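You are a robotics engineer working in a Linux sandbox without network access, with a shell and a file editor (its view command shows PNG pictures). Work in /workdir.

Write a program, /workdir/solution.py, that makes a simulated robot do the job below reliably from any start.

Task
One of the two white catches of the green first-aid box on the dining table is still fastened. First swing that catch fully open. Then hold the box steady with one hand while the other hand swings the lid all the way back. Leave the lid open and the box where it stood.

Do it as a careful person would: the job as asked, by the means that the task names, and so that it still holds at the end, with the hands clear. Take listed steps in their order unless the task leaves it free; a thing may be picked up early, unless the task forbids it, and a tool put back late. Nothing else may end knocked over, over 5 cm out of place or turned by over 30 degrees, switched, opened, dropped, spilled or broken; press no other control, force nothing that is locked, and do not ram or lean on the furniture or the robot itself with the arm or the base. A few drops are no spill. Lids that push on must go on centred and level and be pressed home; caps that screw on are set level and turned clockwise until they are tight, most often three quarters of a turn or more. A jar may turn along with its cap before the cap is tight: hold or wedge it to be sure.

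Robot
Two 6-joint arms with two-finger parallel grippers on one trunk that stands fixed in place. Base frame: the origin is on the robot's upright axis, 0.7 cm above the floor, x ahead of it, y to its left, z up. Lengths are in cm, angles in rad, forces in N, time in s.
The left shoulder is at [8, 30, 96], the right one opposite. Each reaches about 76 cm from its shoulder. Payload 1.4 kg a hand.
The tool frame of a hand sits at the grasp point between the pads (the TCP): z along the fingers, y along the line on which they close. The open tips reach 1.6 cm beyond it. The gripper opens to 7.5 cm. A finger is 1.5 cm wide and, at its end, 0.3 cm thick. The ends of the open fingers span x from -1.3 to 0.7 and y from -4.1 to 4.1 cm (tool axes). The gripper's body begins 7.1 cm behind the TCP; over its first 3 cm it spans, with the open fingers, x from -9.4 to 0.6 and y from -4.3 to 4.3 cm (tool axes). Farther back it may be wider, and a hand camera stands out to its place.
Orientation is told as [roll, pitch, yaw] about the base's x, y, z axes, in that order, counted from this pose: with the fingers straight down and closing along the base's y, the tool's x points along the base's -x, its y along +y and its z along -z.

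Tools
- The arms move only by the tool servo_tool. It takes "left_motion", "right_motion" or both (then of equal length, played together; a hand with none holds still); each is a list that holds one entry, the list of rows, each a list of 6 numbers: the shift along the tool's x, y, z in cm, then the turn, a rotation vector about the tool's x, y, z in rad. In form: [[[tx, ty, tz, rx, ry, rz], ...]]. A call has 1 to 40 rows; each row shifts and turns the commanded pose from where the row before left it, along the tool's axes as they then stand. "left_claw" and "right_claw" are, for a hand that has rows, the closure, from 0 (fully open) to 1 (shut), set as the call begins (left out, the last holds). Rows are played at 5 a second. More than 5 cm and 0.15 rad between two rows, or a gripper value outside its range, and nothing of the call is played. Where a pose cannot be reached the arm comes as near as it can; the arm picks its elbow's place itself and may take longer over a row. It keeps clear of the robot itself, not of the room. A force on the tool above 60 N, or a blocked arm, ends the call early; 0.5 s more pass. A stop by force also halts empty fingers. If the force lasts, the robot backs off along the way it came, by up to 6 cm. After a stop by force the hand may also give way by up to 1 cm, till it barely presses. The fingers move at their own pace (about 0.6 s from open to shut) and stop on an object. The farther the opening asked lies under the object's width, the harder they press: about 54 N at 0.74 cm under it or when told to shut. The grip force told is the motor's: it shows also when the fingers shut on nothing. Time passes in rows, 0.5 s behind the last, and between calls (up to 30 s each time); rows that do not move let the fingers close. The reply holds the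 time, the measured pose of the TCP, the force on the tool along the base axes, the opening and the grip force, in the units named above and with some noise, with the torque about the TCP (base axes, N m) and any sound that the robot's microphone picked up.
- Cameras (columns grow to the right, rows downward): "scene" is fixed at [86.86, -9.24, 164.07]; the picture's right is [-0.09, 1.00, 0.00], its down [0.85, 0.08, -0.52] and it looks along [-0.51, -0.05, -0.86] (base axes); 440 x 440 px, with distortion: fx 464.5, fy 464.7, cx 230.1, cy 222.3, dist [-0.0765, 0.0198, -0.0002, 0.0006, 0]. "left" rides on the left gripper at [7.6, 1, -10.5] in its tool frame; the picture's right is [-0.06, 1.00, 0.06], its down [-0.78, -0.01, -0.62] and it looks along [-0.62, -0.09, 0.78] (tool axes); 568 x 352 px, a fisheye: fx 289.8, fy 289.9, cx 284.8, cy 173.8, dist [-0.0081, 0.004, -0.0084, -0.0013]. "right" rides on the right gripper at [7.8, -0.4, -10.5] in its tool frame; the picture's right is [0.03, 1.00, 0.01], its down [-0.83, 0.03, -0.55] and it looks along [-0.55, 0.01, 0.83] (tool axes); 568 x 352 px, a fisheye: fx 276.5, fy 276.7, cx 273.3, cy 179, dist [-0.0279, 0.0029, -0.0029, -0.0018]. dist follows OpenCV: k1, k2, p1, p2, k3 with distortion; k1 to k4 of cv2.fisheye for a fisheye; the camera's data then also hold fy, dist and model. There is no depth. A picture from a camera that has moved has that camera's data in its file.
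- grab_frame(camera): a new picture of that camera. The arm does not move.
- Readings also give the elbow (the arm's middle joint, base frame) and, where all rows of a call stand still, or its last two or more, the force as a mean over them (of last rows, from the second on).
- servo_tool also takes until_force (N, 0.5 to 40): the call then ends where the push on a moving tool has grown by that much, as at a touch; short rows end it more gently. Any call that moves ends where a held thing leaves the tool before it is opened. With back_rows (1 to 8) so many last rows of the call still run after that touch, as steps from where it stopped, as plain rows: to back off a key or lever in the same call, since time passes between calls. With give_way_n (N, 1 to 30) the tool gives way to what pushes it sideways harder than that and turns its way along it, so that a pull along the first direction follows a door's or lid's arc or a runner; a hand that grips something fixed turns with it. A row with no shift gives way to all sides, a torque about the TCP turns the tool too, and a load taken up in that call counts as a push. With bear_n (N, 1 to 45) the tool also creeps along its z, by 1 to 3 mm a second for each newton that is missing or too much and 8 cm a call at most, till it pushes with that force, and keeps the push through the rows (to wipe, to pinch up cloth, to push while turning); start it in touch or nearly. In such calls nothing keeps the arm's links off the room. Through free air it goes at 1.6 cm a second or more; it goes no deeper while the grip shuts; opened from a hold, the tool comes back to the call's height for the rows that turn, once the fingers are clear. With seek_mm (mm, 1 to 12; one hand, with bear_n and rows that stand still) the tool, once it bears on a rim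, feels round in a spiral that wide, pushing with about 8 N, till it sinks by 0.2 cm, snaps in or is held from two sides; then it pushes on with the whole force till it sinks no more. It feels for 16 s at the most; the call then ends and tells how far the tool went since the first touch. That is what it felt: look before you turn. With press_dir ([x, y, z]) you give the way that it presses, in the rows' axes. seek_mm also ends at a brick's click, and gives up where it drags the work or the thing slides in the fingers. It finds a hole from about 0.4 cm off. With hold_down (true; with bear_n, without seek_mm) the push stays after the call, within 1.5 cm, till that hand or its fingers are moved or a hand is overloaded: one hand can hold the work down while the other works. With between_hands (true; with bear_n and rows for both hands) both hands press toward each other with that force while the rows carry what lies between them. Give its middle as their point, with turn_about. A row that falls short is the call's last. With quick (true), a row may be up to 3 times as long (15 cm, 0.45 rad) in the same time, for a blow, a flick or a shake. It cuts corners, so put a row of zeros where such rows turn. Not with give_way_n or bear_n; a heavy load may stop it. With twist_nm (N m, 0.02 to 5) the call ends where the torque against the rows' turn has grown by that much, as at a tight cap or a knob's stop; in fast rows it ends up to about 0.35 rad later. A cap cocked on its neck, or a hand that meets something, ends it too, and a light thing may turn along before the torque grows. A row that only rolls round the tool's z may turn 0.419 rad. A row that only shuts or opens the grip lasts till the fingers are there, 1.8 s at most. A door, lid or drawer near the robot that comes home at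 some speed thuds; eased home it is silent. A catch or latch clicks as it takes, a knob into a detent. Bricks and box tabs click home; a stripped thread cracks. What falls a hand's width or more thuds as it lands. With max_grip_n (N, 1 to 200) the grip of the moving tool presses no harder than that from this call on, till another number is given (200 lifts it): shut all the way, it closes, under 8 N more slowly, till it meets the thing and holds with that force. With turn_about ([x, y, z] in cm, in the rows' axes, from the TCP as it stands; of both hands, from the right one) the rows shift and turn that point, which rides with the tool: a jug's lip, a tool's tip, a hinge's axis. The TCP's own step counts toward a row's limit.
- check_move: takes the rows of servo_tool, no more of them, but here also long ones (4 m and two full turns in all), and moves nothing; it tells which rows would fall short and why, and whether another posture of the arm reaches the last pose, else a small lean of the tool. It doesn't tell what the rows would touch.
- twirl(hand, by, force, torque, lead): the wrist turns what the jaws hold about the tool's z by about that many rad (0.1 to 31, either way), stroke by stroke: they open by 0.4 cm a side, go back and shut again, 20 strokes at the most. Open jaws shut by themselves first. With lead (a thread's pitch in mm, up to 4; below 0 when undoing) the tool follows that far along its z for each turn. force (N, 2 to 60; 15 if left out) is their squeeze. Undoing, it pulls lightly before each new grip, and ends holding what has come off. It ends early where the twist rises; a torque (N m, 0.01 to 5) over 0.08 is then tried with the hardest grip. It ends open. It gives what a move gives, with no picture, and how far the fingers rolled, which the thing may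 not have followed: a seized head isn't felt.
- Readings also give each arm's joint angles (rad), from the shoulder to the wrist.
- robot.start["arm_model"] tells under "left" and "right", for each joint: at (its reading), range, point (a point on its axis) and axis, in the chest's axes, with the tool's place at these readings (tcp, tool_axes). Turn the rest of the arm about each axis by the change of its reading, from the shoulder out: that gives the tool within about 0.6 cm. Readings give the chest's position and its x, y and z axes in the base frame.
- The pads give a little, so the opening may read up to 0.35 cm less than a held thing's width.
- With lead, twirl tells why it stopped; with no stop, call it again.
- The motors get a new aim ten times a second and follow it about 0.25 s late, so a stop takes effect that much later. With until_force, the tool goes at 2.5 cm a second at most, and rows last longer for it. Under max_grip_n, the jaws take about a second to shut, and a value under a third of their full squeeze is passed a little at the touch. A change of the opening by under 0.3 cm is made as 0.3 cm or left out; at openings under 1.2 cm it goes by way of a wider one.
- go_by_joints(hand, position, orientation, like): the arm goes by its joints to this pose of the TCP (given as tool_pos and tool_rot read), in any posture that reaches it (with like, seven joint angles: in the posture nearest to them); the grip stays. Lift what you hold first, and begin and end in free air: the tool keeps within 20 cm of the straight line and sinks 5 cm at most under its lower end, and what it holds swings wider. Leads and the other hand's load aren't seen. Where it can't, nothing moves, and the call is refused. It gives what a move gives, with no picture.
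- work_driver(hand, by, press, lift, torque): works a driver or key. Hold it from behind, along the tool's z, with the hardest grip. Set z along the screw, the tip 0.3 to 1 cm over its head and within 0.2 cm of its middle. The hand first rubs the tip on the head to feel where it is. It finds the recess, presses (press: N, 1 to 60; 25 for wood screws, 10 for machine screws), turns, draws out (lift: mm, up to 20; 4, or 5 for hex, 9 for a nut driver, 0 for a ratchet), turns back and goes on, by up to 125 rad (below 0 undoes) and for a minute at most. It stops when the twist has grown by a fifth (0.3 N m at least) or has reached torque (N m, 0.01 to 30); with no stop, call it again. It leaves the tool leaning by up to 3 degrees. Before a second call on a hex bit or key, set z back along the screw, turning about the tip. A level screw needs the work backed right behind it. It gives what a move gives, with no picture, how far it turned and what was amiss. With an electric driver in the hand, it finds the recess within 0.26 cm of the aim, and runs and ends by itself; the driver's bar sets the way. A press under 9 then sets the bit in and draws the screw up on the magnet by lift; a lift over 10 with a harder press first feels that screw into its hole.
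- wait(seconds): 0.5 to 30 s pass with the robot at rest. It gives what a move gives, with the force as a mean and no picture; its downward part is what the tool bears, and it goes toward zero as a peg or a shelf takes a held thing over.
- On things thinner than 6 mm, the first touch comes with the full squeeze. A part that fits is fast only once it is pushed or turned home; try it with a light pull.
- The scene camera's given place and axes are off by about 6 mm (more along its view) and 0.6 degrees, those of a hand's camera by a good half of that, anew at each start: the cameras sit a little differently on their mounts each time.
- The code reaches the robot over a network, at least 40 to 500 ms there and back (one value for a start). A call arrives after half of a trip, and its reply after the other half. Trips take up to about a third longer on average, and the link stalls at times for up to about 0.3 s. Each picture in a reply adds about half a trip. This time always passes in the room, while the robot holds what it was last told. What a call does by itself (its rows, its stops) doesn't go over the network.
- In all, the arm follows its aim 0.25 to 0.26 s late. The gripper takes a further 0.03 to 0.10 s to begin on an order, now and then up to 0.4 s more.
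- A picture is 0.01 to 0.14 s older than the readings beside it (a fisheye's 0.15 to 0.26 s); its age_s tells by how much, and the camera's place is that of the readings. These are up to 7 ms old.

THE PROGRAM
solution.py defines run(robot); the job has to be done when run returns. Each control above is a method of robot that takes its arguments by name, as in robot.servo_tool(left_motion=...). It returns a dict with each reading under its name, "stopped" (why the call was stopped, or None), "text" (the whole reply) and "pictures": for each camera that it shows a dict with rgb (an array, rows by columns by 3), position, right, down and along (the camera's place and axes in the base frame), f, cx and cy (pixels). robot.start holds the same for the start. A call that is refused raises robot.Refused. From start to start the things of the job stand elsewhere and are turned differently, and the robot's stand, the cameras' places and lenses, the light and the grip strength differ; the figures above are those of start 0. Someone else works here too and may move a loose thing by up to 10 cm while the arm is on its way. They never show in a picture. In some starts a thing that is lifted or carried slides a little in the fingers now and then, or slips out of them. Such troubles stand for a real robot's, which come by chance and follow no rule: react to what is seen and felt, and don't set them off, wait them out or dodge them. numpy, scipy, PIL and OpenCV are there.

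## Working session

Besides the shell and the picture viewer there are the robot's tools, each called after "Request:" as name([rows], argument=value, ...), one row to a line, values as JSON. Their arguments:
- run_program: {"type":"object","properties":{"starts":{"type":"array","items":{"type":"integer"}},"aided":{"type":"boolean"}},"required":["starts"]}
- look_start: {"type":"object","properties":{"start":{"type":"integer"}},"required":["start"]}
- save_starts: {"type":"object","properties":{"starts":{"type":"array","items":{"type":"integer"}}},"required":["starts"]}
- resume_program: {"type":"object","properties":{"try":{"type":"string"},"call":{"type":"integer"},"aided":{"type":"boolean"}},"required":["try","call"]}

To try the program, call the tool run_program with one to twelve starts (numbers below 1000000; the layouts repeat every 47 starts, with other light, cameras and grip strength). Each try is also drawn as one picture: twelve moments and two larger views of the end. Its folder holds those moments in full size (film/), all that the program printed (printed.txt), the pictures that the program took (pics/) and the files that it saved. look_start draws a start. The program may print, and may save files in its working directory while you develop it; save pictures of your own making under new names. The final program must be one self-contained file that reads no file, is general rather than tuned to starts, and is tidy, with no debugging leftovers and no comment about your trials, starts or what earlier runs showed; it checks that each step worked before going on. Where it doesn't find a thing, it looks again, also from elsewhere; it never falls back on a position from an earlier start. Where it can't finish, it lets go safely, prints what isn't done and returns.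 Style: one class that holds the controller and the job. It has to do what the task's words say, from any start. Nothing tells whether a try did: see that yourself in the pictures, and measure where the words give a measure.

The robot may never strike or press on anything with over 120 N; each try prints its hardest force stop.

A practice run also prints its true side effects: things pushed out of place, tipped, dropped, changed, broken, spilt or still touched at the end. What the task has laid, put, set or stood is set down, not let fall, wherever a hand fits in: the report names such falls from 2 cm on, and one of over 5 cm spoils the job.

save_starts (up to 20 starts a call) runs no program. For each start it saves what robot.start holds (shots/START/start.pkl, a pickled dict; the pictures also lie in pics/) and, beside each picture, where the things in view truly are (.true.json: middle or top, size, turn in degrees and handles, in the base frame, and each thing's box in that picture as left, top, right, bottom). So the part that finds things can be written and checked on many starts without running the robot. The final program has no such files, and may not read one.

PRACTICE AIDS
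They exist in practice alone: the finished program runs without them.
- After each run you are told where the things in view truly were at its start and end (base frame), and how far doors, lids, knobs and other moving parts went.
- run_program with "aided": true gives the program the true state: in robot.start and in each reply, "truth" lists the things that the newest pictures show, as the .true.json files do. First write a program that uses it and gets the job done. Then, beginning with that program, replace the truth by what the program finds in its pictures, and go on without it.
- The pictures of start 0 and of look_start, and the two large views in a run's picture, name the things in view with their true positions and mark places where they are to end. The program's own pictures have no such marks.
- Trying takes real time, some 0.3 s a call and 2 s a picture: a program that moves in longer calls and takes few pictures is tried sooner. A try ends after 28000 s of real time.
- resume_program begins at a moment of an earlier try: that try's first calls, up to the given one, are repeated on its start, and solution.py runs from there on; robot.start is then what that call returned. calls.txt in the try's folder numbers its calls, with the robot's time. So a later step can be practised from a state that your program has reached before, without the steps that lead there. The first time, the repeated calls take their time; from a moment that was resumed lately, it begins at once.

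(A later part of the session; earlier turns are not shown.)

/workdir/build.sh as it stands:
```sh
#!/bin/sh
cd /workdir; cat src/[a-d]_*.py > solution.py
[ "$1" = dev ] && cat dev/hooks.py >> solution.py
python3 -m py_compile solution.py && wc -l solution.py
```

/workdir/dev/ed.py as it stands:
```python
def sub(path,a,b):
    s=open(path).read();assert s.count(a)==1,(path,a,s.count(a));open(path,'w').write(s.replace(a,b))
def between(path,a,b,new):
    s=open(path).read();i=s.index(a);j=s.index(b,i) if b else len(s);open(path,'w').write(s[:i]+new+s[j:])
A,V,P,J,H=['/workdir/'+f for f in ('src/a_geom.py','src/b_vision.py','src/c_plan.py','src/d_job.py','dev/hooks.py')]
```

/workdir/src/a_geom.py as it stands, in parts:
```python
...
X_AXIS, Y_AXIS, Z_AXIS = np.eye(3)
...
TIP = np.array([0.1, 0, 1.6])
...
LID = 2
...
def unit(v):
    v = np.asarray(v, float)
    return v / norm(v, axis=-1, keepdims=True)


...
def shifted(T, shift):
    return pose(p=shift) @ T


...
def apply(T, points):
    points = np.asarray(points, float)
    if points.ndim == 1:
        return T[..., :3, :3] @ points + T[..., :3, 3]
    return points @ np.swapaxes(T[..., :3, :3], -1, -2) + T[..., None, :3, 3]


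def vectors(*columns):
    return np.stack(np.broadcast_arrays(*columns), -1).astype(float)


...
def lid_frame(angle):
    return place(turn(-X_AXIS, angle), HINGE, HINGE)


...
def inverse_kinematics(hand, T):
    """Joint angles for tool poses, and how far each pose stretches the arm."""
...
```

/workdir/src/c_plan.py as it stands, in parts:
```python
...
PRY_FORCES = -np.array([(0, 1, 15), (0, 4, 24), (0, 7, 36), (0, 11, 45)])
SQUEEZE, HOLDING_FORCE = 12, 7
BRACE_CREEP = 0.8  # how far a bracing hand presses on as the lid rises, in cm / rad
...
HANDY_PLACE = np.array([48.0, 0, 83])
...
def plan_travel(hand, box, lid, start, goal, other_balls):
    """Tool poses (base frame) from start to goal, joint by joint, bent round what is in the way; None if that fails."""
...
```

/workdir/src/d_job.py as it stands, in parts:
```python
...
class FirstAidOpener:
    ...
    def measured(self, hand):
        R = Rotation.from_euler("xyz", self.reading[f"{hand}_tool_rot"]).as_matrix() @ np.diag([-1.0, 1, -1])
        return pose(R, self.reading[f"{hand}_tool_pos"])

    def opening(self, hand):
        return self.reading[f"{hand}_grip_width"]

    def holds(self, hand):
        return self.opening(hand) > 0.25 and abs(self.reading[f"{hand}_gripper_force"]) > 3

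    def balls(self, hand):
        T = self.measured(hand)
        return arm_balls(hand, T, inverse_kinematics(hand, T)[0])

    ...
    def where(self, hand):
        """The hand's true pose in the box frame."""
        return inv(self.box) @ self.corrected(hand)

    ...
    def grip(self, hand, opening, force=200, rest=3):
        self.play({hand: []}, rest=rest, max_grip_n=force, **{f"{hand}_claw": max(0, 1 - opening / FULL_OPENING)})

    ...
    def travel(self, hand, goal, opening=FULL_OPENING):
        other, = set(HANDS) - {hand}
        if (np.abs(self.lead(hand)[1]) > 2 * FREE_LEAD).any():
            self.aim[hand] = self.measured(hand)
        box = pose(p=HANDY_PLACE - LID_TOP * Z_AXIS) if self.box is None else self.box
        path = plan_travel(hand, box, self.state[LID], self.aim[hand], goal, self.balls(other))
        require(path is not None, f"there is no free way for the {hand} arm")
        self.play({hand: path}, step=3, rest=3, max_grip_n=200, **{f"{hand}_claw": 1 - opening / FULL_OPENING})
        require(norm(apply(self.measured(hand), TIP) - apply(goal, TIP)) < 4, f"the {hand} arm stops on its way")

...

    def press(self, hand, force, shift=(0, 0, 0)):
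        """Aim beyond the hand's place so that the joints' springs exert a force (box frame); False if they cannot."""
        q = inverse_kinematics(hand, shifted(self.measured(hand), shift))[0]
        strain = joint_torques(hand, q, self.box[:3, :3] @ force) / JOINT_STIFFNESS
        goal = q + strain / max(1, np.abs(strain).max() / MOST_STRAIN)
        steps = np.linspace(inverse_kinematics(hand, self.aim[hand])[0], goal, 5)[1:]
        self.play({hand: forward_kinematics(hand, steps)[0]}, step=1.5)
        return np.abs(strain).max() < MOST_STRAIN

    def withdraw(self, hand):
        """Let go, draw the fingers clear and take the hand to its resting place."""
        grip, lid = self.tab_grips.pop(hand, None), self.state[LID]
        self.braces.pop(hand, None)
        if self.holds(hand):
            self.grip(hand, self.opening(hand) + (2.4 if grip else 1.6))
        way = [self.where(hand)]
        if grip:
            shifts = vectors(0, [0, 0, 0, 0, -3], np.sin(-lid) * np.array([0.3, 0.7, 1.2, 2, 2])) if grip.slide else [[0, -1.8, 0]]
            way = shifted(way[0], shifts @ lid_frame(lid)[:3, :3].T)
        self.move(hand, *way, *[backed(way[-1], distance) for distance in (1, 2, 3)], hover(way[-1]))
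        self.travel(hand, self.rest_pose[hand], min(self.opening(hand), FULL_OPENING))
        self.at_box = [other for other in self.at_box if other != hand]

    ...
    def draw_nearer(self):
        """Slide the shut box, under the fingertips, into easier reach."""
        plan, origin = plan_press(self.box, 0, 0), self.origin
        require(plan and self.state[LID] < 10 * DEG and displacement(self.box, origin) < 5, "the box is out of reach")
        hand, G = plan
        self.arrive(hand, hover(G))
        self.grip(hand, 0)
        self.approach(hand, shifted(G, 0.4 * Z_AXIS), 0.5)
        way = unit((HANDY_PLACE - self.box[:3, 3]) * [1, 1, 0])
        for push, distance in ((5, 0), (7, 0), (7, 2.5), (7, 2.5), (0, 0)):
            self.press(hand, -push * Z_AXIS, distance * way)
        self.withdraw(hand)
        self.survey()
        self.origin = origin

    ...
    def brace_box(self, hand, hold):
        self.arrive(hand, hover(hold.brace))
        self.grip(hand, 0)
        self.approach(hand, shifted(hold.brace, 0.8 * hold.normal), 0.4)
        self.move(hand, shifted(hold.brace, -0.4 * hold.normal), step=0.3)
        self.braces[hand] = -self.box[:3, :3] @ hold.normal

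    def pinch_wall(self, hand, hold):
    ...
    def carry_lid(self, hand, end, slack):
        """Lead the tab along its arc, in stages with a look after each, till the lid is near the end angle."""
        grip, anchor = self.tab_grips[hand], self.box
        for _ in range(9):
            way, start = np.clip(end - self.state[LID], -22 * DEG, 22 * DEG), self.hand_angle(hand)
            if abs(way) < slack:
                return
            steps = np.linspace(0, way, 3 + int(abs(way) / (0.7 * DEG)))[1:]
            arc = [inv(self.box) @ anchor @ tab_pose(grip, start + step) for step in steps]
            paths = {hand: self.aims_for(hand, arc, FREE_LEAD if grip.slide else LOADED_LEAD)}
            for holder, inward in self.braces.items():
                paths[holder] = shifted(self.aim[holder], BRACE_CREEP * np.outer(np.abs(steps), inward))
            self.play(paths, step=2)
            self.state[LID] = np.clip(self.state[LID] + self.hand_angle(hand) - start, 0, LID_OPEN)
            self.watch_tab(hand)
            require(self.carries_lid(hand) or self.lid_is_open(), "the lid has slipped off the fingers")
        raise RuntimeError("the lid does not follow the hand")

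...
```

```bash
cd /workdir && python3 - <<'E'
exec(open('dev/ed.py').read())
sub(J,'''        path = plan_travel(hand, box, self.state[LID], self.aim[hand], goal, self.balls(other))
''','''        box = shifted(box, -self.error[hand][0])
        path = plan_travel(hand, box, self.state[LID], self.aim[hand], goal, self.balls(other))
''')
sub(J,'''    def press(self, hand, force, shift=(0, 0, 0)):
        """Aim beyond the hand's place so that the joints' springs exert a force (box frame); False if they cannot."""
        q = inverse_kinematics(hand, shifted(self.measured(hand), shift))[0]
''','''    def press(self, hand, force, at=None):
        """Aim beyond the hand's place so that the joints' springs exert a force (box frame); False if they cannot."""
        q = inverse_kinematics(hand, self.measured(hand) if at is None else at)[0]
''')
sub(J,'''        self.braces.pop(hand, None)
        if self.holds(hand):
            self.grip(hand, self.opening(hand) + (2.4 if grip else 1.6))
        way = [self.where(hand)]
        if grip:
            shifts = vectors(0, [0, 0, 0, 0, -3], np.sin(-lid) * np.array([0.3, 0.7, 1.2, 2, 2])) if grip.slide else [[0, -1.8, 0]]
            way = shifted(way[0], shifts @ lid_frame(lid)[:3, :3].T)
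''','''        if self.holds(hand):
            self.grip(hand, self.opening(hand) + (2.4 if grip else 1.6))
        shifts = [3 * self.braces.pop(hand, np.zeros(3))]
        if grip:
            unhook = vectors(0, [0, 0, 0, 0, -3], np.sin(-lid) * np.array([0.3, 0.7, 1.2, 2, 2]))
            shifts = (unhook if grip.slide else [[0, -1.8, 0]]) @ lid_frame(lid)[:3, :3].T
        way = shifted(self.where(hand), shifts)
''')
sub(J,'''        self.braces[hand] = -self.box[:3, :3] @ hold.normal
''','''        self.braces[hand] = hold.normal
''')
sub(J,'''            for holder, inward in self.braces.items():
                paths[holder] = shifted(self.aim[holder], BRACE_CREEP * np.outer(np.abs(steps), inward))
''','''            for holder, normal in self.braces.items():
                creep = BRACE_CREEP * np.outer(np.abs(steps), self.box[:3, :3] @ -normal)
                paths[holder] = shifted(self.aim[holder], creep)
''')
sub(J,'''        way = unit((HANDY_PLACE - self.box[:3, 3]) * [1, 1, 0])
        for push, distance in ((5, 0), (7, 0), (7, 2.5), (7, 2.5), (0, 0)):
            self.press(hand, -push * Z_AXIS, distance * way)
''','''        self.press(hand, -5 * Z_AXIS)
        start, way = self.measured(hand), unit((HANDY_PLACE - self.box[:3, 3]) * [1, 1, 0])
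        for distance in range(9):
            if (apply(self.measured(hand), TIP) - apply(start, TIP)) @ way < 3:
                self.press(hand, -SLIDING_FORCE * Z_AXIS, shifted(start, distance * way))
        for force in (5, 0):
            self.press(hand, -force * Z_AXIS)
''')
sub(P,'SQUEEZE, HOLDING_FORCE = 12, 7','SQUEEZE, HOLDING_FORCE, SLIDING_FORCE = 12, 7, 10')
E
./build.sh dev
```

```text
1368 solution.py
```

Request:
run_program(starts=[12,17,18,36,16,8], aided=true)

```text
start 12: the program ran to its end; ended at 172 s after 82 calls; force stops 0; side effects: none; picture: runs/032_start12/film.png
truly, at the start (base frame, cm): first-aid box left catch middle [61.2, -10.5, 82.8], turned to 0.0 degrees (shut 0.0, open 90.0); first-aid box middle [59.0, 1.3, 78.9], turned 52.0 degrees; first-aid box lid middle [59.1, 1.2, 83.1], turned to -0.0 degrees (shut 0.0, open 100.0); bandage roll middle [50.0, -3.2, 78.3]; apple middle [72.3, 21.0, 79.9], turned 158.0 degrees; apple middle [75.2, 28.1, 79.9], turned 98.0 degrees; fruit bowl middle [75.8, 23.7, 79.0], turned 98.0 degrees; draughts piece middle [78.6, -21.1, 77.0], turned 128.0 degrees; lemon middle [79.9, 22.1, 79.5], turned -142.0 degrees; draughts piece middle [78.8, -15.9, 77.0], turned 128.0 degrees; battery charger middle [49.3, 72.2, 83.9], turned -50.0 degrees
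truly, at the end (base frame, cm): first-aid box left catch middle [64.8, -12.9, 80.1], turned to 90.0 degrees (shut 0.0, open 90.0); first-aid box middle [60.5, 0.5, 78.9], turned 52.0 degrees; first-aid box lid middle [52.0, 7.1, 91.1], turned to 100.0 degrees (shut 0.0, open 100.0); battery charger middle [49.3, 72.2, 83.9], turned -50.0 degrees; saline bottle flap middle [58.0, -9.5, 81.1], turned to -0.0 degrees (shut 0.0, open 130.0); saline bottle middle [57.9, -9.4, 78.3], turned 52.0 degrees; rechargeable battery middle [37.6, 77.9, 83.5], turned -44.0 degrees; bandage roll middle [51.5, -3.9, 78.3]; saline bottle flap middle [60.0, -6.9, 81.1], turned to -0.0 degrees (shut 0.0, open 130.0); apple middle [72.3, 21.0, 79.9], turned 158.0 degrees; rechargeable battery middle [37.2, 80.5, 83.5], turned -50.0 degrees; apple middle [75.2, 28.1, 79.9], turned 98.0 degrees; saline bottle middle [59.9, -6.8, 78.3], turned 52.0 degrees; plaster pack middle [61.8, 7.1, 77.1], turned 55.0 degrees
truly, parts that move: first-aid box left catch turns from 0 (shut) to 90 (open) degrees: 0 at the start, 0 to 90 on the way, 90 at the end; first-aid box lid turns from 0 (shut) to 100 (open) degrees: -0 at the start, -0 to 100 on the way, 100 at the end; first-aid box right catch turns from 0 (shut) to 90 (open) degrees: 90 at the start, 90 to 90 on the way, 90 at the end; saline bottle flap turns from 0 (shut) to 130 (open) degrees: -0 at the start, -0 to -0 on the way, -0 at the end; saline bottle flap turns from 0 (shut) to 130 (open) degrees: -0 at the start, -0 to -0 on the way, -0 at the end; saline bottle flap turns from 0 (shut) to 130 (open) degrees: -0 at the start, -0 to -0 on the way, -0 at the end; saline bottle flap turns from 0 (shut) to 130 (open) degrees: -0 at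 the start, -0 to -0 on the way, -0 at the end; saline bottle flap turns from 0 (shut) to 130 (open) degrees: -0 at the start, -0 to -0 on the way, -0 at the end
Done: the catch and the lid are open.
END ang [90.0, 90.0, 100.0] box [ 0.3 -1.7  0. ] 0 0 maxd 1.7 {}

start 17: the program ran to its end; ended at 195 s after 111 calls; force stops 0; side effects: none; picture: runs/032_start17/film.png
truly, at the start (base frame, cm): first-aid box left catch middle [52.2, 8.6, 81.5], turned to 0.0 degrees (shut 0.0, open 90.0); first-aid box middle [57.2, -2.3, 77.6], turned -113.0 degrees; first-aid box lid middle [57.2, -2.3, 81.8], turned to -0.0 degrees (shut 0.0, open 100.0); first-aid box right catch middle [43.4, -5.1, 78.8], turned to 90.0 degrees (shut 0.0, open 90.0); apple middle [67.9, 23.7, 78.6], turned -160.0 degrees; lemon middle [72.8, 29.6, 78.2], turned -40.0 degrees; fruit bowl middle [72.1, 25.2, 77.7], turned -160.0 degrees; apple middle [75.4, 22.4, 78.6], turned -100.0 degrees
truly, at the end (base frame, cm): first-aid box left catch middle [50.2, 9.9, 78.8], turned to 90.0 degrees (shut 0.0, open 90.0); first-aid box middle [57.5, -2.1, 77.6], turned -114.0 degrees; first-aid box lid middle [67.4, -6.5, 89.8], turned to 100.0 degrees (shut 0.0, open 100.0); first-aid box right catch middle [43.6, -4.7, 78.8], turned to 90.0 degrees (shut 0.0, open 90.0); apple middle [67.9, 23.7, 78.6], turned -160.0 degrees; gauze pack middle [51.2, -5.9, 75.0], turned -116.0 degrees; saline bottle flap middle [57.6, 8.2, 80.3], turned to -0.0 degrees (shut 0.0, open 130.0); plaster pack middle [57.8, -8.8, 75.6], turned -111.0 degrees; saline bottle middle [57.8, 8.2, 77.3], turned -114.0 degrees; saline bottle flap middle [56.3, 5.2, 80.3], turned to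 -0.0 degrees (shut 0.0, open 130.0); lemon middle [72.8, 29.6, 78.2], turned -40.0 degrees; fruit bowl middle [72.1, 25.2, 77.7], turned -160.0 degrees; saline bottle middle [56.4, 5.2, 77.3], turned -114.0 degrees
truly, parts that move: first-aid box left catch turns from 0 (shut) to 90 (open) degrees: 0 at the start, 0 to 90 on the way, 90 at the end; first-aid box lid turns from 0 (shut) to 100 (open) degrees: -0 at the start, -0 to 100 on the way, 100 at the end; first-aid box right catch turns from 0 (shut) to 90 (open) degrees: 90 at the start, 90 to 90 on the way, 90 at the end; saline bottle flap turns from 0 (shut) to 130 (open) degrees: -0 at the start, -0 to -0 on the way, -0 at the end; saline bottle flap turns from 0 (shut) to 130 (open) degrees: -0 at the start, -0 to -0 on the way, -0 at the end; saline bottle flap turns from 0 (shut) to 130 (open) degrees: -0 at the start, -0 to -0 on the way, -0 at the end; saline bottle flap turns from 0 (shut) to 130 (open) degrees: -0 at the start, -0 to -0 on the way, -0 at the end; saline bottle flap turns from 0 (shut) to 130 (open) degrees: -0 at the start, -0 to -0 on the way, -0 at the end
Done: the catch and the lid are open.
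END ang [90.0, 90.0, 100.0] box [-0.3  0.2  0. ] -1 0 maxd 0.4 {}

start 18: the program ran to its end; ended at 450 s after 265 calls; force stops 0; side effects: none; picture: runs/032_start18/film.png
truly, at the start (base frame, cm): first-aid box left catch middle [67.5, 1.8, 82.3], turned to 0.0 degrees (shut 0.0, open 90.0); first-aid box middle [57.9, -5.3, 78.4], turned 168.0 degrees; first-aid box lid middle [57.9, -5.2, 82.6], turned to -0.0 degrees (shut 0.0, open 100.0); first-aid box right catch middle [52.4, 7.8, 79.5], turned to 90.0 degrees (shut 0.0, open 90.0); plaster pack middle [51.4, -7.0, 76.5], turned 171.0 degrees; right charger bay spring contact middle [50.9, 62.9, 84.1], slid to -0.0 (shut 0.0, open 0.3); battery charger middle [50.6, 66.5, 83.4], turned -50.0 degrees; rechargeable battery middle [39.8, 73.3, 83.0], turned -50.0 degrees
truly, at the end (base frame, cm): first-aid box left catch middle [67.5, 5.8, 79.5], turned to 90.0 degrees (shut 0.0, open 90.0); first-aid box middle [58.0, -4.7, 78.4], turned 172.0 degrees; first-aid box lid middle [56.6, -15.3, 90.6], turned to 100.0 degrees (shut 0.0, open 100.0); battery charger middle [50.6, 66.5, 83.4], turned -50.0 degrees; first-aid box right catch middle [51.7, 8.0, 79.5], turned to 90.0 degrees (shut 0.0, open 90.0); rechargeable battery middle [39.8, 73.3, 83.0], turned -50.0 degrees; rechargeable battery middle [38.5, 74.8, 83.0], turned -50.0 degrees; rechargeable battery middle [37.3, 76.4, 83.0], turned -50.0 degrees; battery tray middle [36.7, 77.0, 82.6], turned -50.0 degrees; plaster pack middle [51.7, -6.9, 76.5], turned 175.0 degrees; rechargeable battery middle [36.0, 77.9, 83.0], turned -50.0 degrees; rechargeable battery middle [34.7, 79.5, 83.0], turned -50.0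 degrees; bandage roll middle [61.9, -9.6, 77.8]
truly, parts that move: first-aid box left catch turns from 0 (shut) to 90 (open) degrees: 0 at the start, 0 to 90 on the way, 90 at the end; first-aid box lid turns from 0 (shut) to 100 (open) degrees: -0 at the start, -0 to 100 on the way, 100 at the end; first-aid box right catch turns from 0 (shut) to 90 (open) degrees: 90 at the start, 90 to 90 on the way, 90 at the end; right charger bay spring contact slides from 0 (shut) to 3 (open) mm: -0 at the start, -0 to -0 on the way, -0 at the end; corn flake dispenser knob turns from 0 (shut) to 360 (open) degrees: -0 at the start, -0 to -0 on the way, -0 at the end; saline bottle flap turns from 0 (shut) to 130 (open) degrees: -0 at the start, -0 to -0 on the way, -0 at the end; saline bottle flap turns from 0 (shut) to 130 (open) degrees: -0 at the start, -0 to -0 on the way, -0 at the end; saline bottle flap turns from 0 (shut) to 130 (open) degrees: -0 at the start, -0 to -0 on the way, -0 at the end
Done: the catch and the lid are open.
END ang [90.0, 90.0, 100.0] box [ 0.  -0.6  0. ] 4 0 maxd 4.9 {'draw_nearer': 1, 'lower_catch': 7}

start 36: the program ran to its end; ended at 170 s after 91 calls; force stops 0; side effects: none; picture: runs/032_start36/film.png
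truly, at the start (base frame, cm): first-aid box left catch middle [57.6, 14.7, 82.0], turned to 0.0 degrees (shut 0.0, open 90.0); first-aid box middle [56.4, 2.8, 78.0], turned -144.0 degrees; first-aid box lid middle [56.4, 2.9, 82.3], turned to -0.0 degrees (shut 0.0, open 100.0); first-aid box right catch middle [43.1, 7.5, 79.2], turned to 90.0 degrees (shut 0.0, open 90.0); gauze pack middle [49.1, 2.7, 75.5], turned -146.0 degrees; plaster pack middle [53.4, -3.2, 76.2], turned -141.0 degrees; draughts piece middle [73.3, -18.4, 76.2], turned 129.0 degrees; apple middle [74.5, 15.8, 79.1], turned 141.0 degrees; draughts piece middle [78.3, -23.8, 76.2], turned 129.0 degrees; apple middle [79.3, 21.7, 79.1], turned 81.0 degrees; draughts piece middle [78.5, -18.6, 76.2], turned 129.0 degrees; fruit bowl middle [78.6, 17.4, 78.1], turned 81.0 degrees; battery charger middle [42.4, 73.2, 83.0], turned -48.0 degrees; draughts piece middle [78.6, -13.4, 76.2], turned 129.0 degrees
truly, at the end (base frame, cm): first-aid box left catch middle [56.4, 17.0, 79.2], turned to 90.0 degrees (shut 0.0, open 90.0); first-aid box middle [56.8, 2.9, 78.0], turned -144.0 degrees; first-aid box lid middle [63.1, -5.8, 90.3], turned to 100.0 degrees (shut 0.0, open 100.0); first-aid box right catch middle [43.5, 7.6, 79.2], turned to 90.0 degrees (shut 0.0, open 90.0); battery charger middle [42.4, 73.2, 83.0], turned -48.0 degrees; saline bottle flap middle [56.7, 7.9, 80.6], turned to -0.0 degrees (shut 0.0, open 130.0); saline bottle flap middle [59.3, 9.9, 80.6], turned to -0.0 degrees (shut 0.0, open 130.0); saline bottle flap middle [62.0, 11.8, 80.6], turned to -0.0 degrees (shut 0.0, open 130.0); saline bottle middle [56.8, 7.8, 77.6], turned -144.0 degrees; saline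 bottle middle [59.4, 9.8, 77.6], turned -144.0 degrees; saline bottle middle [62.1, 11.7, 77.6], turned -144.0 degrees; gauze pack middle [49.4, 2.8, 75.5], turned -146.0 degrees; rechargeable battery middle [29.9, 81.1, 82.6], turned -48.0 degrees
truly, parts that move: first-aid box left catch turns from 0 (shut) to 90 (open) degrees: 0 at the start, 0 to 90 on the way, 90 at the end; first-aid box lid turns from 0 (shut) to 100 (open) degrees: -0 at the start, -0 to 100 on the way, 100 at the end; first-aid box right catch turns from 0 (shut) to 90 (open) degrees: 90 at the start, 90 to 90 on the way, 90 at the end; saline bottle flap turns from 0 (shut) to 130 (open) degrees: -0 at the start, -0 to -0 on the way, -0 at the end; saline bottle flap turns from 0 (shut) to 130 (open) degrees: -0 at the start, -0 to -0 on the way, -0 at the end; saline bottle flap turns from 0 (shut) to 130 (open) degrees: -0 at the start, -0 to -0 on the way, -0 at the end; saline bottle flap turns from 0 (shut) to 130 (open) degrees: -0 at the start, -0 to -0 on the way, -0 at the end; saline bottle flap turns from 0 (shut) to 130 (open) degrees: -0 at the start, -0 to -0 on the way, -0 at the end
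Done: the catch and the lid are open.
END ang [90.0, 90.0, 100.0] box [-0.4  0.2  0. ] 0 0 maxd 0.4 {}

start 16: the program ran to its end; ended at 195 s after 98 calls; force stops 0; side effects: none; picture: runs/032_start16/film.png
truly, at the start (base frame, cm): first-aid box left catch middle [60.1, 4.0, 81.9], turned to 0.0 degrees (shut 0.0, open 90.0); first-aid box middle [48.4, 6.7, 77.9], turned 119.0 degrees; first-aid box lid middle [48.4, 6.7, 82.1], turned to -0.0 degrees (shut 0.0, open 100.0); first-aid box right catch middle [54.7, 19.3, 79.1], turned to 90.0 degrees (shut 0.0, open 90.0); plaster pack middle [42.9, 10.5, 76.0], turned 122.0 degrees; apple middle [69.1, 27.2, 79.0], turned -168.0 degrees; bandage roll middle [46.7, 0.7, 77.3]; fruit bowl middle [73.4, 28.1, 78.0], turned -168.0 degrees; lemon middle [74.7, 32.3, 78.6], turned -48.0 degrees; apple middle [76.3, 24.8, 79.0], turned -108.0 degrees
truly, at the end (base frame, cm): first-aid box left catch middle [62.6, 5.2, 79.1], turned to 90.0 degrees (shut 0.0, open 90.0); first-aid box middle [48.5, 6.7, 77.9], turned 118.0 degrees; first-aid box lid middle [39.1, 1.6, 90.2], turned to 100.0 degrees (shut 0.0, open 100.0); first-aid box right catch middle [55.0, 19.3, 79.1], turned to 90.0 degrees (shut 0.0, open 90.0); gauze pack middle [49.4, 14.1, 75.4], turned 116.0 degrees; plaster pack middle [43.0, 10.6, 76.0], turned 121.0 degrees; apple middle [69.1, 27.2, 79.0], turned -168.0 degrees; saline bottle flap middle [53.6, 6.2, 80.7], turned to -0.0 degrees (shut 0.0, open 130.0); bandage roll middle [48.9, -3.3, 77.3]; saline bottle middle [53.4, 6.1, 77.6], turned 118.0 degrees; saline bottle flap middle [55.1, 3.2, 80.7], turned to -0.0 degrees (shut 0.0, open 130.0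); bandage roll middle [46.8, 0.7, 77.3]; lemon middle [74.7, 32.3, 78.6], turned -48.0 degrees; fruit bowl middle [73.4, 28.1, 78.0], turned -168.0 degrees; saline bottle middle [55.0, 3.2, 77.6], turned 118.0 degrees
truly, parts that move: first-aid box left catch turns from 0 (shut) to 90 (open) degrees: 0 at the start, 0 to 90 on the way, 90 at the end; first-aid box lid turns from 0 (shut) to 100 (open) degrees: -0 at the start, -0 to 100 on the way, 100 at the end; first-aid box right catch turns from 0 (shut) to 90 (open) degrees: 90 at the start, 90 to 90 on the way, 90 at the end; corn flake dispenser knob turns from 0 (shut) to 360 (open) degrees: -0 at the start, -0 to -0 on the way, -0 at the end; saline bottle flap turns from 0 (shut) to 130 (open) degrees: -0 at the start, -0 to -0 on the way, -0 at the end; saline bottle flap turns from 0 (shut) to 130 (open) degrees: -0 at the start, -0 to -0 on the way, -0 at the end; saline bottle flap turns from 0 (shut) to 130 (open) degrees: -0 at the start, -0 to -0 on the way, -0 at the end; saline bottle flap turns from 0 (shut) to 130 (open) degrees: -0 at the start, -0 to -0 on the way, -0 at the end
Done: the catch and the lid are open.
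END ang [90.0, 90.0, 100.0] box [-0.  -0.1  0. ] -1 0 maxd 0.3 {}

start 8: the program ran to its end; ended at 174 s after 95 calls; force stops 0; side effects: none; picture: runs/032_start8/film.png
truly, at the start (base frame, cm): first-aid box left catch middle [62.7, -4.1, 82.5], turned to 0.0 degrees (shut 0.0, open 90.0); first-aid box middle [54.7, 4.8, 78.5], turned 84.0 degrees; first-aid box lid middle [54.7, 4.8, 82.7], turned to -0.0 degrees (shut 0.0, open 100.0); apple middle [71.7, 25.6, 79.6], turned 174.0 degrees; first-aid box right catch middle [67.1, 11.6, 79.7], turned to 90.0 degrees (shut 0.0, open 90.0); apple middle [72.6, 33.2, 79.6], turned 114.0 degrees; fruit bowl middle [74.3, 29.1, 78.6], turned 114.0 degrees; lemon middle [78.7, 28.7, 79.2], turned -126.0 degrees; draughts piece middle [78.2, -17.7, 76.7], turned 161.0 degrees; draughts piece middle [80.9, -22.2, 76.7], turned 161.0 degrees
truly, at the end (base frame, cm): first-aid box left catch middle [65.3, -4.0, 79.7], turned to 90.0 degrees (shut 0.0, open 90.0); first-aid box middle [54.5, 5.1, 78.5], turned 84.0 degrees; first-aid box lid middle [44.0, 6.1, 90.8], turned to 98.7 degrees (shut 0.0, open 100.0); plaster pack middle [52.1, 11.4, 76.7], turned 87.0 degrees; battery charger middle [35.7, 74.3, 83.5], turned -42.0 degrees; bandage roll middle [49.2, -3.5, 77.9]; apple middle [72.6, 33.2, 79.6], turned 114.0 degrees; gauze pack middle [59.4, 10.6, 76.0], turned 82.0 degrees; apple middle [71.7, 25.6, 79.6], turned 174.0 degrees; saline bottle flap middle [57.7, -4.8, 81.1], turned to -0.0 degrees (shut 0.0, open 130.0); saline bottle middle [57.5, -4.8, 78.1], turned 84.0 degrees; bandage roll middle [49.7, 1.1, 77.9]; first-aid box right catch middle [66.9, 11.9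, 79.7], turned to 90.0 degrees (shut 0.0, open 90.0); fruit bowl middle [74.3, 29.1, 78.6], turned 114.0 degrees
truly, parts that move: first-aid box left catch turns from 0 (shut) to 90 (open) degrees: 0 at the start, 0 to 90 on the way, 90 at the end; first-aid box lid turns from 0 (shut) to 100 (open) degrees: -0 at the start, -0 to 100 on the way, 98.7 at the end; first-aid box right catch turns from 0 (shut) to 90 (open) degrees: 90 at the start, 90 to 90 on the way, 90 at the end; saline bottle flap turns from 0 (shut) to 130 (open) degrees: -0 at the start, -0 to -0 on the way, -0 at the end; saline bottle flap turns from 0 (shut) to 130 (open) degrees: -0 at the start, -0 to -0 on the way, -0 at the end; saline bottle flap turns from 0 (shut) to 130 (open) degrees: -0 at the start, -0 to -0 on the way, -0 at the end; saline bottle flap turns from 0 (shut) to 130 (open) degrees: -0 at the start, -0 to -0 on the way, -0 at the end; saline bottle flap turns from 0 (shut) to 130 (open) degrees: -0 at the start, -0 to -0 on the way, -0 at the end
Done: the catch and the lid are open.
END ang [90.0, 90.0, 98.7] box [0.3 0.2 0. ] 0 0 maxd 0.4 {}
```

```bash
cd /workdir && dev/L 032_start18 0 85 | cut -c1-150 | grep -v "^ LOC.*jump \[-\?0.[01][0-9]* -\?0.[01][0-9]* -\?0.[01][0-9]*\]" | awk 'NR>12' | head -75
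```

```text
 10 17.5 r [-0.11 0.21 8.6] dq [0 65 49 79 13 -12] F [-2 -1 9] w 0.0 45N ang [0.0] 
 11 19.1 r [-0. 0.18 8.58] dq [10 57 55 99 11 -5] F [4 0 11] w 0.0 45N ang [0.0] 
 12 20.7 r [0.12 0.17 8.5] dq [17 55 46 130 -5 0] F [3 -1 8] w 0.0 45N ang [0.0] 
 13 22.3 r [0.25 0.16 8.49] dq [22 48 49 150 -31 -3] F [6 -1 7] w 0.0 45N ang [0.0] box [0.1 0. 0.] 0 0
 14 23.9 r [1.39 -0.05 8.5] dq [21 49 49 139 -31 -3] F [7 0 8] w 0.0 45N ang [0.0] box [1.2 -0.3 0.] 0 0
 15 25.5 r [2.13 -0.24 8.5] dq [27 46 54 139 -28 0] F [7 0 6] w 0.0 45N ang [0.0] box [1.9 -0.4 0.] 0 0
 16 27.1 r [3.39 -0.68 8.51] dq [21 51 43 142 -30 -2] F [6 0 9] w 0.0 45N ang [0.0] box [3.2 -0.9 0.] 1 0
 17 28.7 r [3.04 -0.65 8.63] dq [3 32 23 58 0 -6] F [-2 -1 4] w 0.0 45N ang [0.0] box [3.2 -0.9 0.] 1 0
 18 30.3 r [2.92 -0.72 8.8] dq [0 1 2 0 0 -2] F [2 1 0] w 0.0 44N ang [0.0] box [3.2 -0.9 0.] 1 0
withdraw right
 19 32.9 r [4.97 0.2 14.31] dq [6 -19 -1 1 9 4] F [1 0 -2] w 0.0 45N ang [0.0] box [3.2 -0.9 0.] 1 0
 20 40.8 r [16.64 37.55 19.45] dq [-4 -15 13 1 -5 -4] F [4 0 0] w 0.0 45N ang [0.0] box [3.2 -0.9 0.] 1 0
survey
 SURVEY [3.21 -0.88] 0.5  ang [0.0] box [3.2 -0.9 0.] 1 0
survey
 SURVEY [3.22 -0.88] 0.6  ang [0.0] box [3.2 -0.9 0.] 1 0
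PLAN pry right z [-0.62 -0.3 -0.73] y [0. -0.93 0.37] x [0.79 -0.23 -0.57]
 23 49.3 r [-6. -6.41 14.89] dq [2 6 8 -9 6 0] F [-7 -5 -1] w 7.49 0N ang [0.0] box [3.2 -0.9 0.] 1 0
 TRK 6 True 0.94 [3.22 -0.88] 0.6 lid 0.0
 LOC 7 r 0.93 152 [-6.02 -6.18 14.93] jump [-0.01 0.22 0.03] err [-0.8 0.6 -0.8] [-1.9 -2.6 -1.8] 
pry_catch right
 26 51.3 r [-6.07 -6.2 14.7] dq [2 0 14 -9 8 0] F [-1 -2 0] w 0.0 45N ang [0.0] box [3.2 -0.9 0.] 1 0
 27 53.4 r [-8.83 -6.92 10.15] dq [0 4 -1 1 5 -3] F [-7 -3 0] w 0.0 45N ang [0.0] box [3.2 -0.9 0.] 1 0
 28 54.6 r [-8.39 -6.82 9.72] dq [0 -1 0 6 2 -4] F [5 3 1] w 0.0 44N ang [0.0] box [3.2 -0.9 0.] 1 0
 29 55.6 r [-8.42 -6.87 9.95] dq [1 -11 17 -7 3 -4] F [5 2 1] w 0.0 45N ang [0.0] box [3.2 -0.9 0.] 1 0
 LOC 8 r 0.89 123 [-8.55 -6.93 9.73] jump [-0.12 -0.06 -0.22] err [-0.7 0.6 -1.] [-1.8 -2.5 -1.9] 
 31 57.0 r [-8.43 -7.02 8.82] dq [7 5 -4 2 2 6] F [8 3 2] w 0.0 45N ang [0.0] box [3.1 -0.9 0.] 1 0
 32 58.4 r [-8.38 -7.51 8.82] dq [6 0 -13 12 0 4] F [6 2 0] w 0.0 45N ang [0.0] box [3.1 -0.9 0.] 1 0
 33 59.6 r [-8.39 -7.5 8.86] dq [2 -10 -11 21 0 3] F [3 1 -1] w 0.0 45N ang [0.0] box [3.1 -0.9 0.] 1 0
 34 60.8 r [-8.2 -7.28 9.11] dq [0 -18 2 2 1 1] F [-4 -2 -2] w 0.0 45N ang [0.0] box [3.1 -0.9 0.] 1 0
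 35 61.8 r [-8.33 -7.26 9.18] dq [0 -10 -10 0 4 2] F [3 2 -1] w 0.0 45N ang [0.0] box [3.1 -0.9 0.] 1 0
 36 62.8 r [-8.55 -7.48 9.64] dq [0 -8 1 -7 2 3] F [2 0 -1] w 0.0 45N ang [0.0] box [3.1 -0.9 0.] 1 0
 37 64.0 r [-8.61 -7.41 9.56] dq [0 1 -2 3 1 4] F [2 0 0] w 0.0 45N ang [0.0] box [3.1 -0.9 0.] 1 0
 39 65.2 r [-8.5 -7.41 9.56] dq [-3 20 -19 14 2 1] F [-4 -2 1] w 0.0 45N ang [0.0] box [3.1 -0.9 0.] 1 0
 40 66.4 r [-8.51 -7.4 8.89] dq [-3 10 -4 12 1 -1] F [2 2 2] w 0.0 45N ang [0.0] box [3.1 -0.9 0.] 1 0
 41 67.4 r [-8.51 -7.39 8.91] dq [-3 0 -2 21 1 -2] F [6 3 1] w 0.0 45N ang [0.0] box [3.1 -0.9 0.] 1 0
 42 68.4 r [-8.44 -7.33 8.93] dq [-3 -6 -3 27 0 -4] F [8 4 0] w 0.0 45N ang [0.0] box [3.1 -0.9 0.] 1 0
 43 69.4 r [-8.42 -7.33 8.96] dq [-2 -10 -6 32 0 -5] F [0 0 -2] w 0.0 45N ang [0.0] box [3.1 -0.9 0.] 1 0
 44 70.3 r [-8.1 -7.1 9.29] dq [-3 -13 11 -2 1 -4] F [-2 0 -1] w 0.0 45N ang [0.0] box [3.1 -0.9 0.] 1 0
 45 71.5 r [-8.46 -7.36 9.82] dq [-2 1 8 -16 2 0] F [-2 0 1] w 0.0 45N ang [0.0] box [3.1 -0.9 0.] 1 0
 47 72.7 r [-8.52 -7.34 8.89] dq [-1 0 -5 1 2 -5] F [10 6 1] w 0.0 45N ang [0.0] box [3.1 -0.9 0.] 1 0
 48 73.7 r [-8.51 -7.35 8.87] dq [-1 -8 -5 10 1 -6] F [7 4 -1] w 0.0 45N ang [0.0] box [3.1 -0.9 0.] 1 0
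 49 74.7 r [-8.39 -7.27 8.92] dq [0 -15 -5 11 0 -8] F [-2 0 -3] w 0.0 45N ang [0.0] box [3.1 -0.9 0.] 1 0
 50 75.7 r [-8.44 -7.31 9.59] dq [0 -5 -14 12 1 -2] F [1 0 0] w 0.0 45N ang [0.0] box [3.1 -0.9 0.] 1 0
 51 76.9 r [-8.52 -7.45 10.08] dq [0 1 9 -8 0 -2] F [-9 -4 -1] w 0.0 45N ang [0.0] box [3.1 -0.9 0.] 1 0
 52 78.3 r [-8.45 -7.4 9.25] dq [0 15 -4 3 7 0] F [-6 -4 1] w 0.0 45N ang [0.0] box [3.1 -0.9 0.] 1 0
 54 79.6 r [-8.41 -7.61 8.98] dq [1 16 -7 4 4 2] F [-12 -6 0] w 0.0 45N ang [0.0] box [3.1 -0.9 0.] 1 0
 55 81.2 r [-8.41 -7.44 8.8] dq [2 39 22 72 4 -6] F [2 1 6] w 0.0 45N ang [0.0] box [3.1 -0.9 0.] 1 0
 56 82.8 r [-8.29 -7.47 8.63] dq [2 68 48 118 -4 -10] F [-5 -2 8] w 0.0 45N ang [0.0] box [3.1 -0.9 0.] 1 0
 57 84.4 r [-8.01 -7.39 8.3] dq [4 108 93 178 -8 -22] F [-2 -2 14] w 0.0 45N ang [0.0] box [3.1 -0.9 0.] 1 0
 58 85.8 r [-8.1 -8.19 8.8] dq [-1 99 117 186 0 -27] F [-2 0 14] w 2.14 0N ang [50.5] box [3.1 -0.9 0.] 1 0
 59 88.2 r [-8.45 -8.51 9.29] dq [-1 51 30 108 0 -10] F [-1 0 6] w 2.18 0N ang [50.5] box [3.1 -0.9 0.] 1 0
 60 90.6 r [-8.62 -8.72 9.56] dq [0 6 -10 18 1 -3] F [-3 -2 0] w 2.21 0N ang [50.5] box [3.1 -0.9 0.] 1 0
 61 93.0 r [-5.63 -5.95 13.79] dq [6 -14 13 -8 9 3] F [-2 -2 -2] w 2.21 0N ang [50.5] box [3.1 -0.9 0.] 1 0
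 62 94.5 r [-5.64 -5.98 13.61] dq [5 -17 13 -6 7 2] F [6 3 1] w 7.49 0N ang [50.5] box [3.1 -0.9 0.] 1 0
 LOC 12 r 0.93 160 [-5.64 -5.87 13.66] jump [0. 0.11 0.04] err [-0.9 0.7 -0.9] [-2. -2.6 -2.1] [50.6 90. 0.]
lower_catch right
 64 96.7 r [-5.64 -5.87 13.63] dq [5 -14 6 0 5 3] F [3 2 -1] w 0.0 44N ang [50.5] box [3.1 -0.9 0.] 1 0
 65 98.9 r [-8.08 -8.81 9.89] dq [3 20 -15 0 2 3] F [-8 -5 1] w 0.0 44N ang [50.5] box [3.1 -0.9 0.] 1 0
 66 100.1 r [-8.14 -8.8 9.4] dq [4 24 -19 13 5 3] F [0 -1 2] w 0.0 44N ang [50.5] box [3.1 -0.9 0.] 1 0
 67 101.1 r [-7.87 -8.68 9.07] dq [2 10 3 -2 3 2] F [-8 -4 0] w 0.0 43N ang [50.5] box [3.1 -0.9 0.] 1 0
 68 102.1 r [-8. -8.71 8.96] dq [2 0 5 0 3 3] F [-6 -3 -1] w 0.0 44N ang [50.5] box [3.1 -0.9 0.] 1 0
 69 103.3 r [-7.97 -8.7 8.96] dq [1 -9 6 3 1 1] F [1 0 -1] w 0.0 44N ang [50.5] box [3.1 -0.9 0.] 1 0
 70 104.5 r [-7.82 -8.58 8.97] dq [1 -18 10 -6 3 0] F [0 0 -1] w 0.0 44N ang [50.5] box [3.1 -0.9 0.] 1 0
 71 105.7 r [-7.95 -8.68 9.34] dq [1 -10 -11 3 3 1] F [-1 -2 0] w 0.0 44N ang [50.5] box [3.1 -0.9 0.] 1 0
 73 107.1 r [-8.36 -8.94 9.52] dq [4 4 19 -12 6 0] F [-2 0 1] w 0.0 44N ang [50.5] box [3.1 -0.9 0.] 1 0
 74 108.5 r [-7.97 -8.93 8.18] dq [1 8 -7 28 6 -2] F [-8 -6 0] w 0.0 43N ang [50.5] box [3.2 -0.9 0.] 1 0
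 75 109.7 r [-8.15 -8.66 8.22] dq [2 -7 -8 44 7 -4] F [0 0 -1] w 0.0 44N ang [50.5] box [3.2 -0.9 0.] 1 0
 76 111.0 r [-7.72 -8.59 8.52] dq [1 -22 11 7 4 -6] F [-1 -1 -2] w 0.0 44N ang [50.5] box [3.2 -0.8 0.] 1 0
 77 114.6 r [-8.11 -11.3 6.34] dq [7 23 11 -19 10 4] F [-2 -2 4] w 0.0 44N ang [69.9] box [3.2 -0.8 0.] 1 0
 78 115.8 r [-8.39 -11.89 6.49] dq [10 47 19 -23 17 0] F [-1 -2 6] w 0.0 44N ang [70.2] box [3.2 -1.2 0.] -1 0
 79 117.4 r [-8.51 -12.23 6.41] dq [11 64 15 6 29 -5] F [4 0 9] w 0.0 44N ang [70.2] box [3.2 -1.4 0.] -1 0
 80 121.6 r [-5.78 -6.21 13.11] dq [-2 -12 -15 23 -3 -1] F [5 3 -1] w 0.0 43N ang [68.9] box [3.2 -1.4 0.] -1 0
 81 123.4 r [-5.54 -6.08 13.1] dq [-2 -13 -8 5 -2 -2] F [-3 -1 -2] w 7.49 0N ang [68.9] box [3.2 -1.4 0.] -1 0
 LOC 14 r 0.94 168 [-5.07 -6. 13.27] jump [0.47 0.08 0.17] err [-1.2 0.6 -0.8] [-2.9 -1.9 -3.5] [68.6 90. 0.]
```

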